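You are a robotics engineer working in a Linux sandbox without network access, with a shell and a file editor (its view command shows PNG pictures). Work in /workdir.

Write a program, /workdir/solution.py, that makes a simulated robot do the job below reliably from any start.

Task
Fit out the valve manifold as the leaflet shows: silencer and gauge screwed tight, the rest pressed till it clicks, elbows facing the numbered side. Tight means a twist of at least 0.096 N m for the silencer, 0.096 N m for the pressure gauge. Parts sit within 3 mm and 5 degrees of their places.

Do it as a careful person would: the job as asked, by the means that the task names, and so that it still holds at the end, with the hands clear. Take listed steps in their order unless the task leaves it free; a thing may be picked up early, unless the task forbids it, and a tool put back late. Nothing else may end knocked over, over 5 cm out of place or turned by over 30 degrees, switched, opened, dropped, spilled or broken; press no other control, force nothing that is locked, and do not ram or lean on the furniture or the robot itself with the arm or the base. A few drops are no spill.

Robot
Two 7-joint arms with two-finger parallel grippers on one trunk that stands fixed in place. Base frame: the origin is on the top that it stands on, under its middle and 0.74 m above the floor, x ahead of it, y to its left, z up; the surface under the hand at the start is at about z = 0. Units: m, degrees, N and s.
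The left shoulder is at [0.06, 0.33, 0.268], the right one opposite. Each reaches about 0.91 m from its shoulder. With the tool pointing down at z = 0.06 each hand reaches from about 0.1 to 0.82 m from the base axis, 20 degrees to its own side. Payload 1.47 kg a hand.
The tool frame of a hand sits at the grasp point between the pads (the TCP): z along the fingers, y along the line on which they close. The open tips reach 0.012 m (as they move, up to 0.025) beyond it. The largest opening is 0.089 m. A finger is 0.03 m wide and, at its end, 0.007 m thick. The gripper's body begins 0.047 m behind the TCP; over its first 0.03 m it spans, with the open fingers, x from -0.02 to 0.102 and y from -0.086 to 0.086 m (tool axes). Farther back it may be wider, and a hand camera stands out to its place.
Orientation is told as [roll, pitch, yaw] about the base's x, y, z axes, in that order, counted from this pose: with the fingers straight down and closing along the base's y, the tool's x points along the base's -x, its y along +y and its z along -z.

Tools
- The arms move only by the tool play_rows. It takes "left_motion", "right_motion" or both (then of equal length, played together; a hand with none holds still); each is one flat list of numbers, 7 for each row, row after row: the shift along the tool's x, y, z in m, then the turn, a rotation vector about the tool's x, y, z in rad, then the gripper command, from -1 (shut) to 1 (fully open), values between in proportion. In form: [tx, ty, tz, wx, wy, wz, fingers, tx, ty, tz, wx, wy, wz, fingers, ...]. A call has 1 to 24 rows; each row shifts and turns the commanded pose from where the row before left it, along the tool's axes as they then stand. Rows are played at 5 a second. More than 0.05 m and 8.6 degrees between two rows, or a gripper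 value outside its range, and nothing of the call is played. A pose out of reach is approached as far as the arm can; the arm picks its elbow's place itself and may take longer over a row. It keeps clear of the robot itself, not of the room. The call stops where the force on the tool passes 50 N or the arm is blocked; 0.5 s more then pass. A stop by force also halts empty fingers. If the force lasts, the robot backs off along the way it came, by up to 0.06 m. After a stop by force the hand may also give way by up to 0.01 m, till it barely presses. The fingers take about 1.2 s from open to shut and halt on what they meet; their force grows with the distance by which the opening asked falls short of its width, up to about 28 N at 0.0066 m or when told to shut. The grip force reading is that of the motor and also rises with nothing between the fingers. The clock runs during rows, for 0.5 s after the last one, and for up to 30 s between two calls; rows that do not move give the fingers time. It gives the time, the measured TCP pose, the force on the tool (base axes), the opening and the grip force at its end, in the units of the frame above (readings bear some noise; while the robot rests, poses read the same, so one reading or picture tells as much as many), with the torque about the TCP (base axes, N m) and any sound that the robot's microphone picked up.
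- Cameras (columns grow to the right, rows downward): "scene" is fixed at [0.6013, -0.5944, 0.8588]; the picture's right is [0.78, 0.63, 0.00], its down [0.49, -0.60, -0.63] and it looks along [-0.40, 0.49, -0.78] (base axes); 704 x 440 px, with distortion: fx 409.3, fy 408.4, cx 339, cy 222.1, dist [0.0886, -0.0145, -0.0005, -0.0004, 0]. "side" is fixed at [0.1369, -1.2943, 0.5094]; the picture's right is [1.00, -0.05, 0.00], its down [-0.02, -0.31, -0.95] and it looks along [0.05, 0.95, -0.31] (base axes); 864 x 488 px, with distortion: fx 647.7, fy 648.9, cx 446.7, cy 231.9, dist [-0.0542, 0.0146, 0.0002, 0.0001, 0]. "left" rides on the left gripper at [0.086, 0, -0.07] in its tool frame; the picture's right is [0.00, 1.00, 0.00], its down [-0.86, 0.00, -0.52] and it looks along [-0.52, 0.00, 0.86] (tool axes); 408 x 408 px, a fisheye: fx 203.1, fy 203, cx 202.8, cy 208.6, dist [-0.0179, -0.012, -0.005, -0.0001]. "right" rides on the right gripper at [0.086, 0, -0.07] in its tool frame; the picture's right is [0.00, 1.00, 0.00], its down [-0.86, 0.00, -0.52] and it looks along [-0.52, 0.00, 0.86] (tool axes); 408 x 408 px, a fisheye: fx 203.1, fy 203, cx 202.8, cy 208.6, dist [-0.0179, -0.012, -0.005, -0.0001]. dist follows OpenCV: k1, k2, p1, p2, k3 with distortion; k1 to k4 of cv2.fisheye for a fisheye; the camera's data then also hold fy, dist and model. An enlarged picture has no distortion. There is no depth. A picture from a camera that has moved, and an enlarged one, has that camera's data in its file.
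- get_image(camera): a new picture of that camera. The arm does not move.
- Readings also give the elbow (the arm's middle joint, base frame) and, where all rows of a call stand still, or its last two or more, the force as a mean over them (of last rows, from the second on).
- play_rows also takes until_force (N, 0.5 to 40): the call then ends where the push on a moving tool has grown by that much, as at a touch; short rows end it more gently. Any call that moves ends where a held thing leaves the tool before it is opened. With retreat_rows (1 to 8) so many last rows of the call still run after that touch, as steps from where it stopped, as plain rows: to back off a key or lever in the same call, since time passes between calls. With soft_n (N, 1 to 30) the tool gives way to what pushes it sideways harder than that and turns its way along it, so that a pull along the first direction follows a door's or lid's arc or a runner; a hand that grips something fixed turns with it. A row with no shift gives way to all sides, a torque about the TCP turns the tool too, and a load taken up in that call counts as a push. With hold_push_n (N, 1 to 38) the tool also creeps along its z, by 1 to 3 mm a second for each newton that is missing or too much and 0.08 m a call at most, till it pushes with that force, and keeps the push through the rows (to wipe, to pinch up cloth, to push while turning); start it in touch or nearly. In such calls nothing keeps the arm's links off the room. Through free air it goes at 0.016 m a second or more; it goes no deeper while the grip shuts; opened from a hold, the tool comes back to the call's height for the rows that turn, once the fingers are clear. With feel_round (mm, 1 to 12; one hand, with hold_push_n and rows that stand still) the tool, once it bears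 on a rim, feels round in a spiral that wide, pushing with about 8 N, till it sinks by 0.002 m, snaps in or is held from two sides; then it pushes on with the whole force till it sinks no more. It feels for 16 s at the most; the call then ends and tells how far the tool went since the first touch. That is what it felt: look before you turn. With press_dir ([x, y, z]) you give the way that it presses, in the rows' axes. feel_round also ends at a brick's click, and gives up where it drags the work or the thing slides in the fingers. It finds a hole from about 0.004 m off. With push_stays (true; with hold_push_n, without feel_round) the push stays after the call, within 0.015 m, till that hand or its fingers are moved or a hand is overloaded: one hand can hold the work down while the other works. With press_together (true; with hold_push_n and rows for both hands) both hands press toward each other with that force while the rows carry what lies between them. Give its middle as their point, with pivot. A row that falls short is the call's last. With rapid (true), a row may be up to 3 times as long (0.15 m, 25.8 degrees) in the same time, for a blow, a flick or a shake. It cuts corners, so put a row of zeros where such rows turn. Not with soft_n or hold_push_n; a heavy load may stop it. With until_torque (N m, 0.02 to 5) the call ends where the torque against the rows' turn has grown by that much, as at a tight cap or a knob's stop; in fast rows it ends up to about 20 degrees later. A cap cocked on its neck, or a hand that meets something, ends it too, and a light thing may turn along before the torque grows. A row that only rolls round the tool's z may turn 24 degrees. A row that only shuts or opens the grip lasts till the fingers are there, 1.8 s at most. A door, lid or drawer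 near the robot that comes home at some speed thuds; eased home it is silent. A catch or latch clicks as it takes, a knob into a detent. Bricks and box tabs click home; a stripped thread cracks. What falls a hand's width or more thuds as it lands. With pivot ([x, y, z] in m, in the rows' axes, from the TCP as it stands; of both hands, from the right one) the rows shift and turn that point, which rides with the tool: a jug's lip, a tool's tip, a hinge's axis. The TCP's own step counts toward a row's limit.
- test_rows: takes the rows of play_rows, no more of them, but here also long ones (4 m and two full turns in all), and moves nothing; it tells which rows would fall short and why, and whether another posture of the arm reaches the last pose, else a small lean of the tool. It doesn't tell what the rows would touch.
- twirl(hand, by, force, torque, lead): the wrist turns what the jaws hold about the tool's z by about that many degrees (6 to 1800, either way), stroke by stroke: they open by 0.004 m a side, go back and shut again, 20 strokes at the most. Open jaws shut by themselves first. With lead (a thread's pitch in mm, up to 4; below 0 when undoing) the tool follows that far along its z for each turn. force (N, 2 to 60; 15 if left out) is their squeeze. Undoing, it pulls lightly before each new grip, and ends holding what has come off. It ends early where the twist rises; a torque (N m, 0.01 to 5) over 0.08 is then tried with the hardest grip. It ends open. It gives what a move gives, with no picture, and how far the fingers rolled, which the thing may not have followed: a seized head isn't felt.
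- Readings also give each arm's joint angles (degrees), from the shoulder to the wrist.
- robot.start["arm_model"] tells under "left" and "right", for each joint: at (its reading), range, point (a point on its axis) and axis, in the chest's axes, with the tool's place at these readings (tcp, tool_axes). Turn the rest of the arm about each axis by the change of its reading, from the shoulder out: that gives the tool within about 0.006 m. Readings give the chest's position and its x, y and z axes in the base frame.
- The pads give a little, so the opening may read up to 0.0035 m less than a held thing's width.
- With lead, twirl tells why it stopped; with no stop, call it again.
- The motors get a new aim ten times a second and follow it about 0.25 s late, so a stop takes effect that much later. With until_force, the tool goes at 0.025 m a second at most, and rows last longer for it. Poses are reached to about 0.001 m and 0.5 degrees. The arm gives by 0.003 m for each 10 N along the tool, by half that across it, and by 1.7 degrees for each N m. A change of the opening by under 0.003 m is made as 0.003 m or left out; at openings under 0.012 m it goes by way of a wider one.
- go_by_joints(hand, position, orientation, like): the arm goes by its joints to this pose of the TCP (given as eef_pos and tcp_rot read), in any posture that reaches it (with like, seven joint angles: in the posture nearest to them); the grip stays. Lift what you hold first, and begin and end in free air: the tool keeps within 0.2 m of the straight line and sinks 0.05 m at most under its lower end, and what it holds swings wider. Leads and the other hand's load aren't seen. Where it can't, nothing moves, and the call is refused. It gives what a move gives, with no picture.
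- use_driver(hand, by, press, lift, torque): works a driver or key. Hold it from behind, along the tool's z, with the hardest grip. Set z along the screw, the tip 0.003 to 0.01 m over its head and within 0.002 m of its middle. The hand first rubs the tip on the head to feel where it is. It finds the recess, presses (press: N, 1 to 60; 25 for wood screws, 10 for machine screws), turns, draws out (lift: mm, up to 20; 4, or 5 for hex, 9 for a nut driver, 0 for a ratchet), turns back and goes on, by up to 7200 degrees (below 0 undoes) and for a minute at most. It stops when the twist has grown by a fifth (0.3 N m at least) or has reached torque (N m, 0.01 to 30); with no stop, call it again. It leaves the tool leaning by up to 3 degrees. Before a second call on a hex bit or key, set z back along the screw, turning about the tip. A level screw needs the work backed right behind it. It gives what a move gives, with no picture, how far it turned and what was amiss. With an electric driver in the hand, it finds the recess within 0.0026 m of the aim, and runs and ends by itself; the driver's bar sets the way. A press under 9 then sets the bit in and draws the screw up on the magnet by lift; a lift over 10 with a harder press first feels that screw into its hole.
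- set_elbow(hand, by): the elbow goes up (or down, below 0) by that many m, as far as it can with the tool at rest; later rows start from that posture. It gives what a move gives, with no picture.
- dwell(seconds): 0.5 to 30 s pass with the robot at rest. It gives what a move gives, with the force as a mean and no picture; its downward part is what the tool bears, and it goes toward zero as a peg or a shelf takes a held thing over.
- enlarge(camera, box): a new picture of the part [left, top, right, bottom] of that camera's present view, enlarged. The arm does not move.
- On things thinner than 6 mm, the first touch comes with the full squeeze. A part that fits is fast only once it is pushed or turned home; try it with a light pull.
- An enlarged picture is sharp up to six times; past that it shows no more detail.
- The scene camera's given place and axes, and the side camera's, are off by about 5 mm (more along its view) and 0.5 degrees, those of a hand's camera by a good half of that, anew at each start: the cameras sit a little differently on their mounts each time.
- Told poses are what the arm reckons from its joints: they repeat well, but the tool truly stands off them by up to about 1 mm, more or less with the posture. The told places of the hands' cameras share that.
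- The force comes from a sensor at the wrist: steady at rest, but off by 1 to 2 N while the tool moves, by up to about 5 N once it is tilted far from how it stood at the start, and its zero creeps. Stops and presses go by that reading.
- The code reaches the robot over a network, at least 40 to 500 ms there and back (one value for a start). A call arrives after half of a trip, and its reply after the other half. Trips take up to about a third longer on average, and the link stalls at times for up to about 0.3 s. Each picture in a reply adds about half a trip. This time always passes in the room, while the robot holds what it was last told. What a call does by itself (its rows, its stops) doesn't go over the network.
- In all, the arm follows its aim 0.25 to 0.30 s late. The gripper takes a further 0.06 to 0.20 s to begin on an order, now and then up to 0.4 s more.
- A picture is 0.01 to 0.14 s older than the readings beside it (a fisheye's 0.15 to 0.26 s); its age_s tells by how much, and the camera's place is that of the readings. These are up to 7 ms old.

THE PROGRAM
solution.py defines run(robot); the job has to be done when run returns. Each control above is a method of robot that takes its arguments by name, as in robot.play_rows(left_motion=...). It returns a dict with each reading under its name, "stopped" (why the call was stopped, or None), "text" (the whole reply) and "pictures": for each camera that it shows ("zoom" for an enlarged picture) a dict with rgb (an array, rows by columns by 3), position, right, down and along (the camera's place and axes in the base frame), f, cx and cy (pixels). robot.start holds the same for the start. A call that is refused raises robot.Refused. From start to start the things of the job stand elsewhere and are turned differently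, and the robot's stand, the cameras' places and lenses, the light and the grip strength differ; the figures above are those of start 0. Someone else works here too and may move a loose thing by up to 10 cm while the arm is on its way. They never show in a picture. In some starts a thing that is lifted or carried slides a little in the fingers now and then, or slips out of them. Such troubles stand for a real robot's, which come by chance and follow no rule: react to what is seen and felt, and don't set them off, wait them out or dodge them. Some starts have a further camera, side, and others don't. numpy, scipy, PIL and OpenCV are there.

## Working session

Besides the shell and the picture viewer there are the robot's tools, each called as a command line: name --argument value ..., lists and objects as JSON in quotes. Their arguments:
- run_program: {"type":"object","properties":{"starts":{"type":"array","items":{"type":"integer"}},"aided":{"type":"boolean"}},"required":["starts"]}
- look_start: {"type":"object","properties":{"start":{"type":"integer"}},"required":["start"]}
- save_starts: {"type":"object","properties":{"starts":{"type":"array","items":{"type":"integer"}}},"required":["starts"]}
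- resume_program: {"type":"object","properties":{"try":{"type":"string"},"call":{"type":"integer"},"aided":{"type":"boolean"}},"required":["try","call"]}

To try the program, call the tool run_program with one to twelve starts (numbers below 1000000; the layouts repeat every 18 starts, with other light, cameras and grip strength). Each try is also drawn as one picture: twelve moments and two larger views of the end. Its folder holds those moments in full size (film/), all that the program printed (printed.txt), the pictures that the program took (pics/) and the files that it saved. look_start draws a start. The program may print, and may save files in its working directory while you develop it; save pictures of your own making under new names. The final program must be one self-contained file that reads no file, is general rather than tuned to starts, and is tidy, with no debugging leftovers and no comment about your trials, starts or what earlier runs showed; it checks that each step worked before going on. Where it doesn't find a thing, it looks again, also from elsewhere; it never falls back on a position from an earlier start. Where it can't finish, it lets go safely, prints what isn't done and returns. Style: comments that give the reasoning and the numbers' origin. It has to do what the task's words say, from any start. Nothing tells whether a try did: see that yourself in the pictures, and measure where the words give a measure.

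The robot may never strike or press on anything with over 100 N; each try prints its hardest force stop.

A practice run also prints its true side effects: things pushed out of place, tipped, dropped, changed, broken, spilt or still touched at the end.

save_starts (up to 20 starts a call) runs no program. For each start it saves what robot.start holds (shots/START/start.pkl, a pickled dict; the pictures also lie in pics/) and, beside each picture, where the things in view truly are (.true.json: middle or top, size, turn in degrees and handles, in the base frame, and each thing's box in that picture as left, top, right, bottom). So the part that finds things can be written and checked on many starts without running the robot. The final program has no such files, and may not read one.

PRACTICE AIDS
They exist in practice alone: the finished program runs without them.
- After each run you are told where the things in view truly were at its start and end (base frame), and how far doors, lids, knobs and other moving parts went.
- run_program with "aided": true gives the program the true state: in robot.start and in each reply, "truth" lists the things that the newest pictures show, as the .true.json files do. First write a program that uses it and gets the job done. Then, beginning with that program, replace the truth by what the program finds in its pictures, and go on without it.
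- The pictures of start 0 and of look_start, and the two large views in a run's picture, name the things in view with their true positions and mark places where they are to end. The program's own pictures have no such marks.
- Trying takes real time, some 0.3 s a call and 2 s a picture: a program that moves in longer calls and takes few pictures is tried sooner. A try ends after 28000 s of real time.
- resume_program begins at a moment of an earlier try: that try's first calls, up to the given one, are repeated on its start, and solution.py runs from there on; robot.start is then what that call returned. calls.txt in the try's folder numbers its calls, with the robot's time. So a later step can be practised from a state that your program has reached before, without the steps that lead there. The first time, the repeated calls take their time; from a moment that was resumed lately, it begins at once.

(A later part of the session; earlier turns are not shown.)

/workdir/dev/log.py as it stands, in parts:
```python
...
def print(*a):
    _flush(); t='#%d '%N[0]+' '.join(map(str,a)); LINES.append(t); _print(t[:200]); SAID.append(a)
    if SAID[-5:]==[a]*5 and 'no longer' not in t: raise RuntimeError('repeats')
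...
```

View /tmp/a.png

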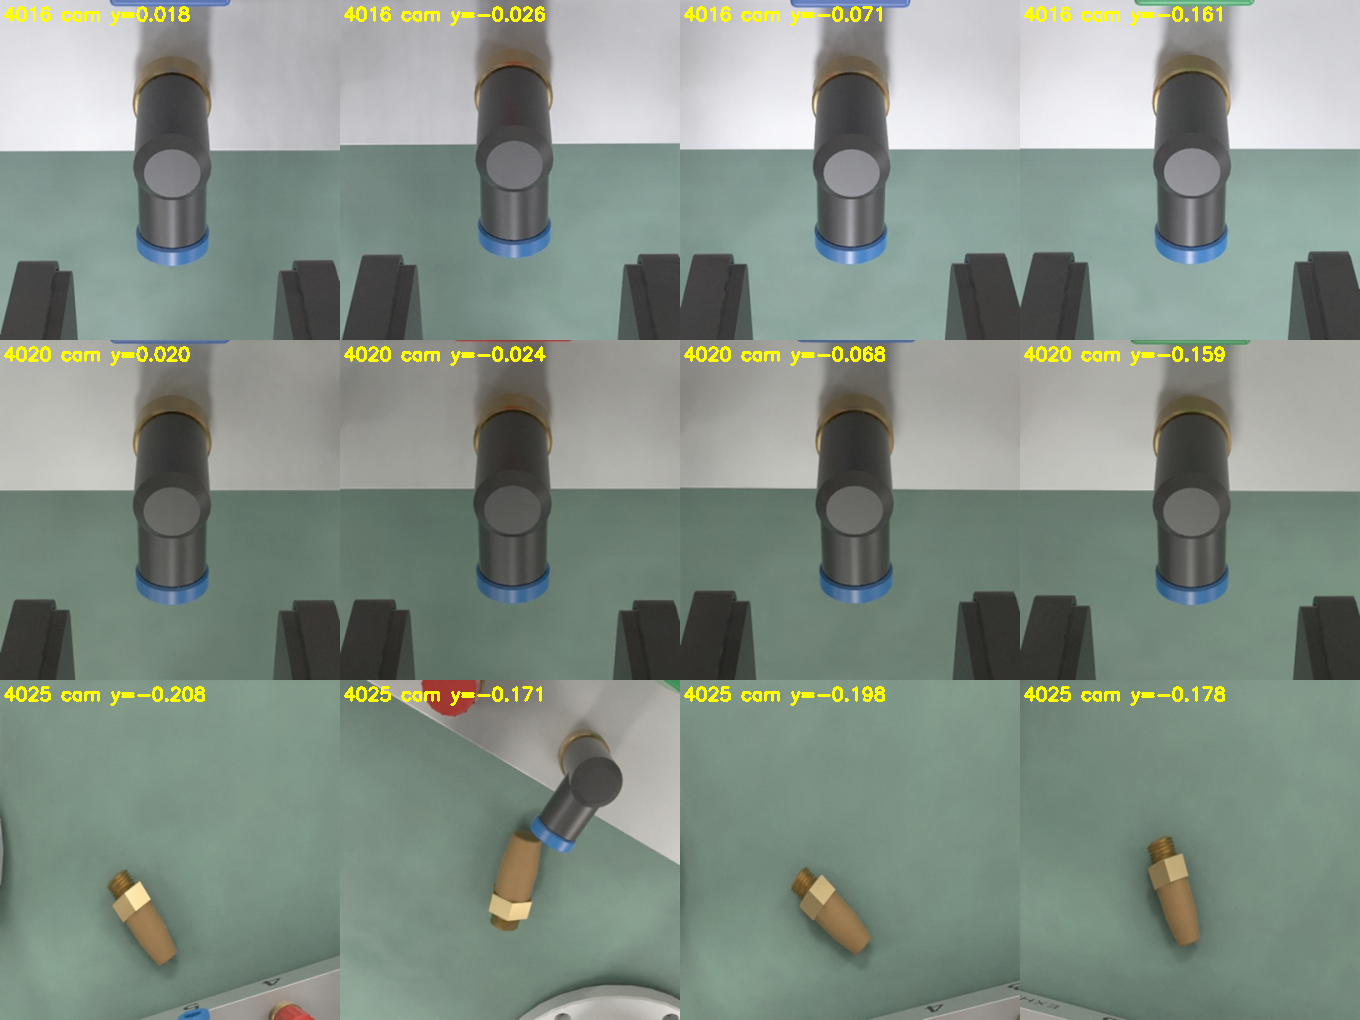

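```bash
cd /workdir && cmp solution.py /tmp/solution_clean_052.py && echo "identical to tested build"; python3 -c "import ast;ast.parse(open('/workdir/solution.py').read());print('parses')"; wc -l solution.py; grep -nE "open\(|pickle|imwrite|\.save\(|truth|np\.load" solution.py | head
```

```text
identical to tested build
parses
1830 solution.py
```

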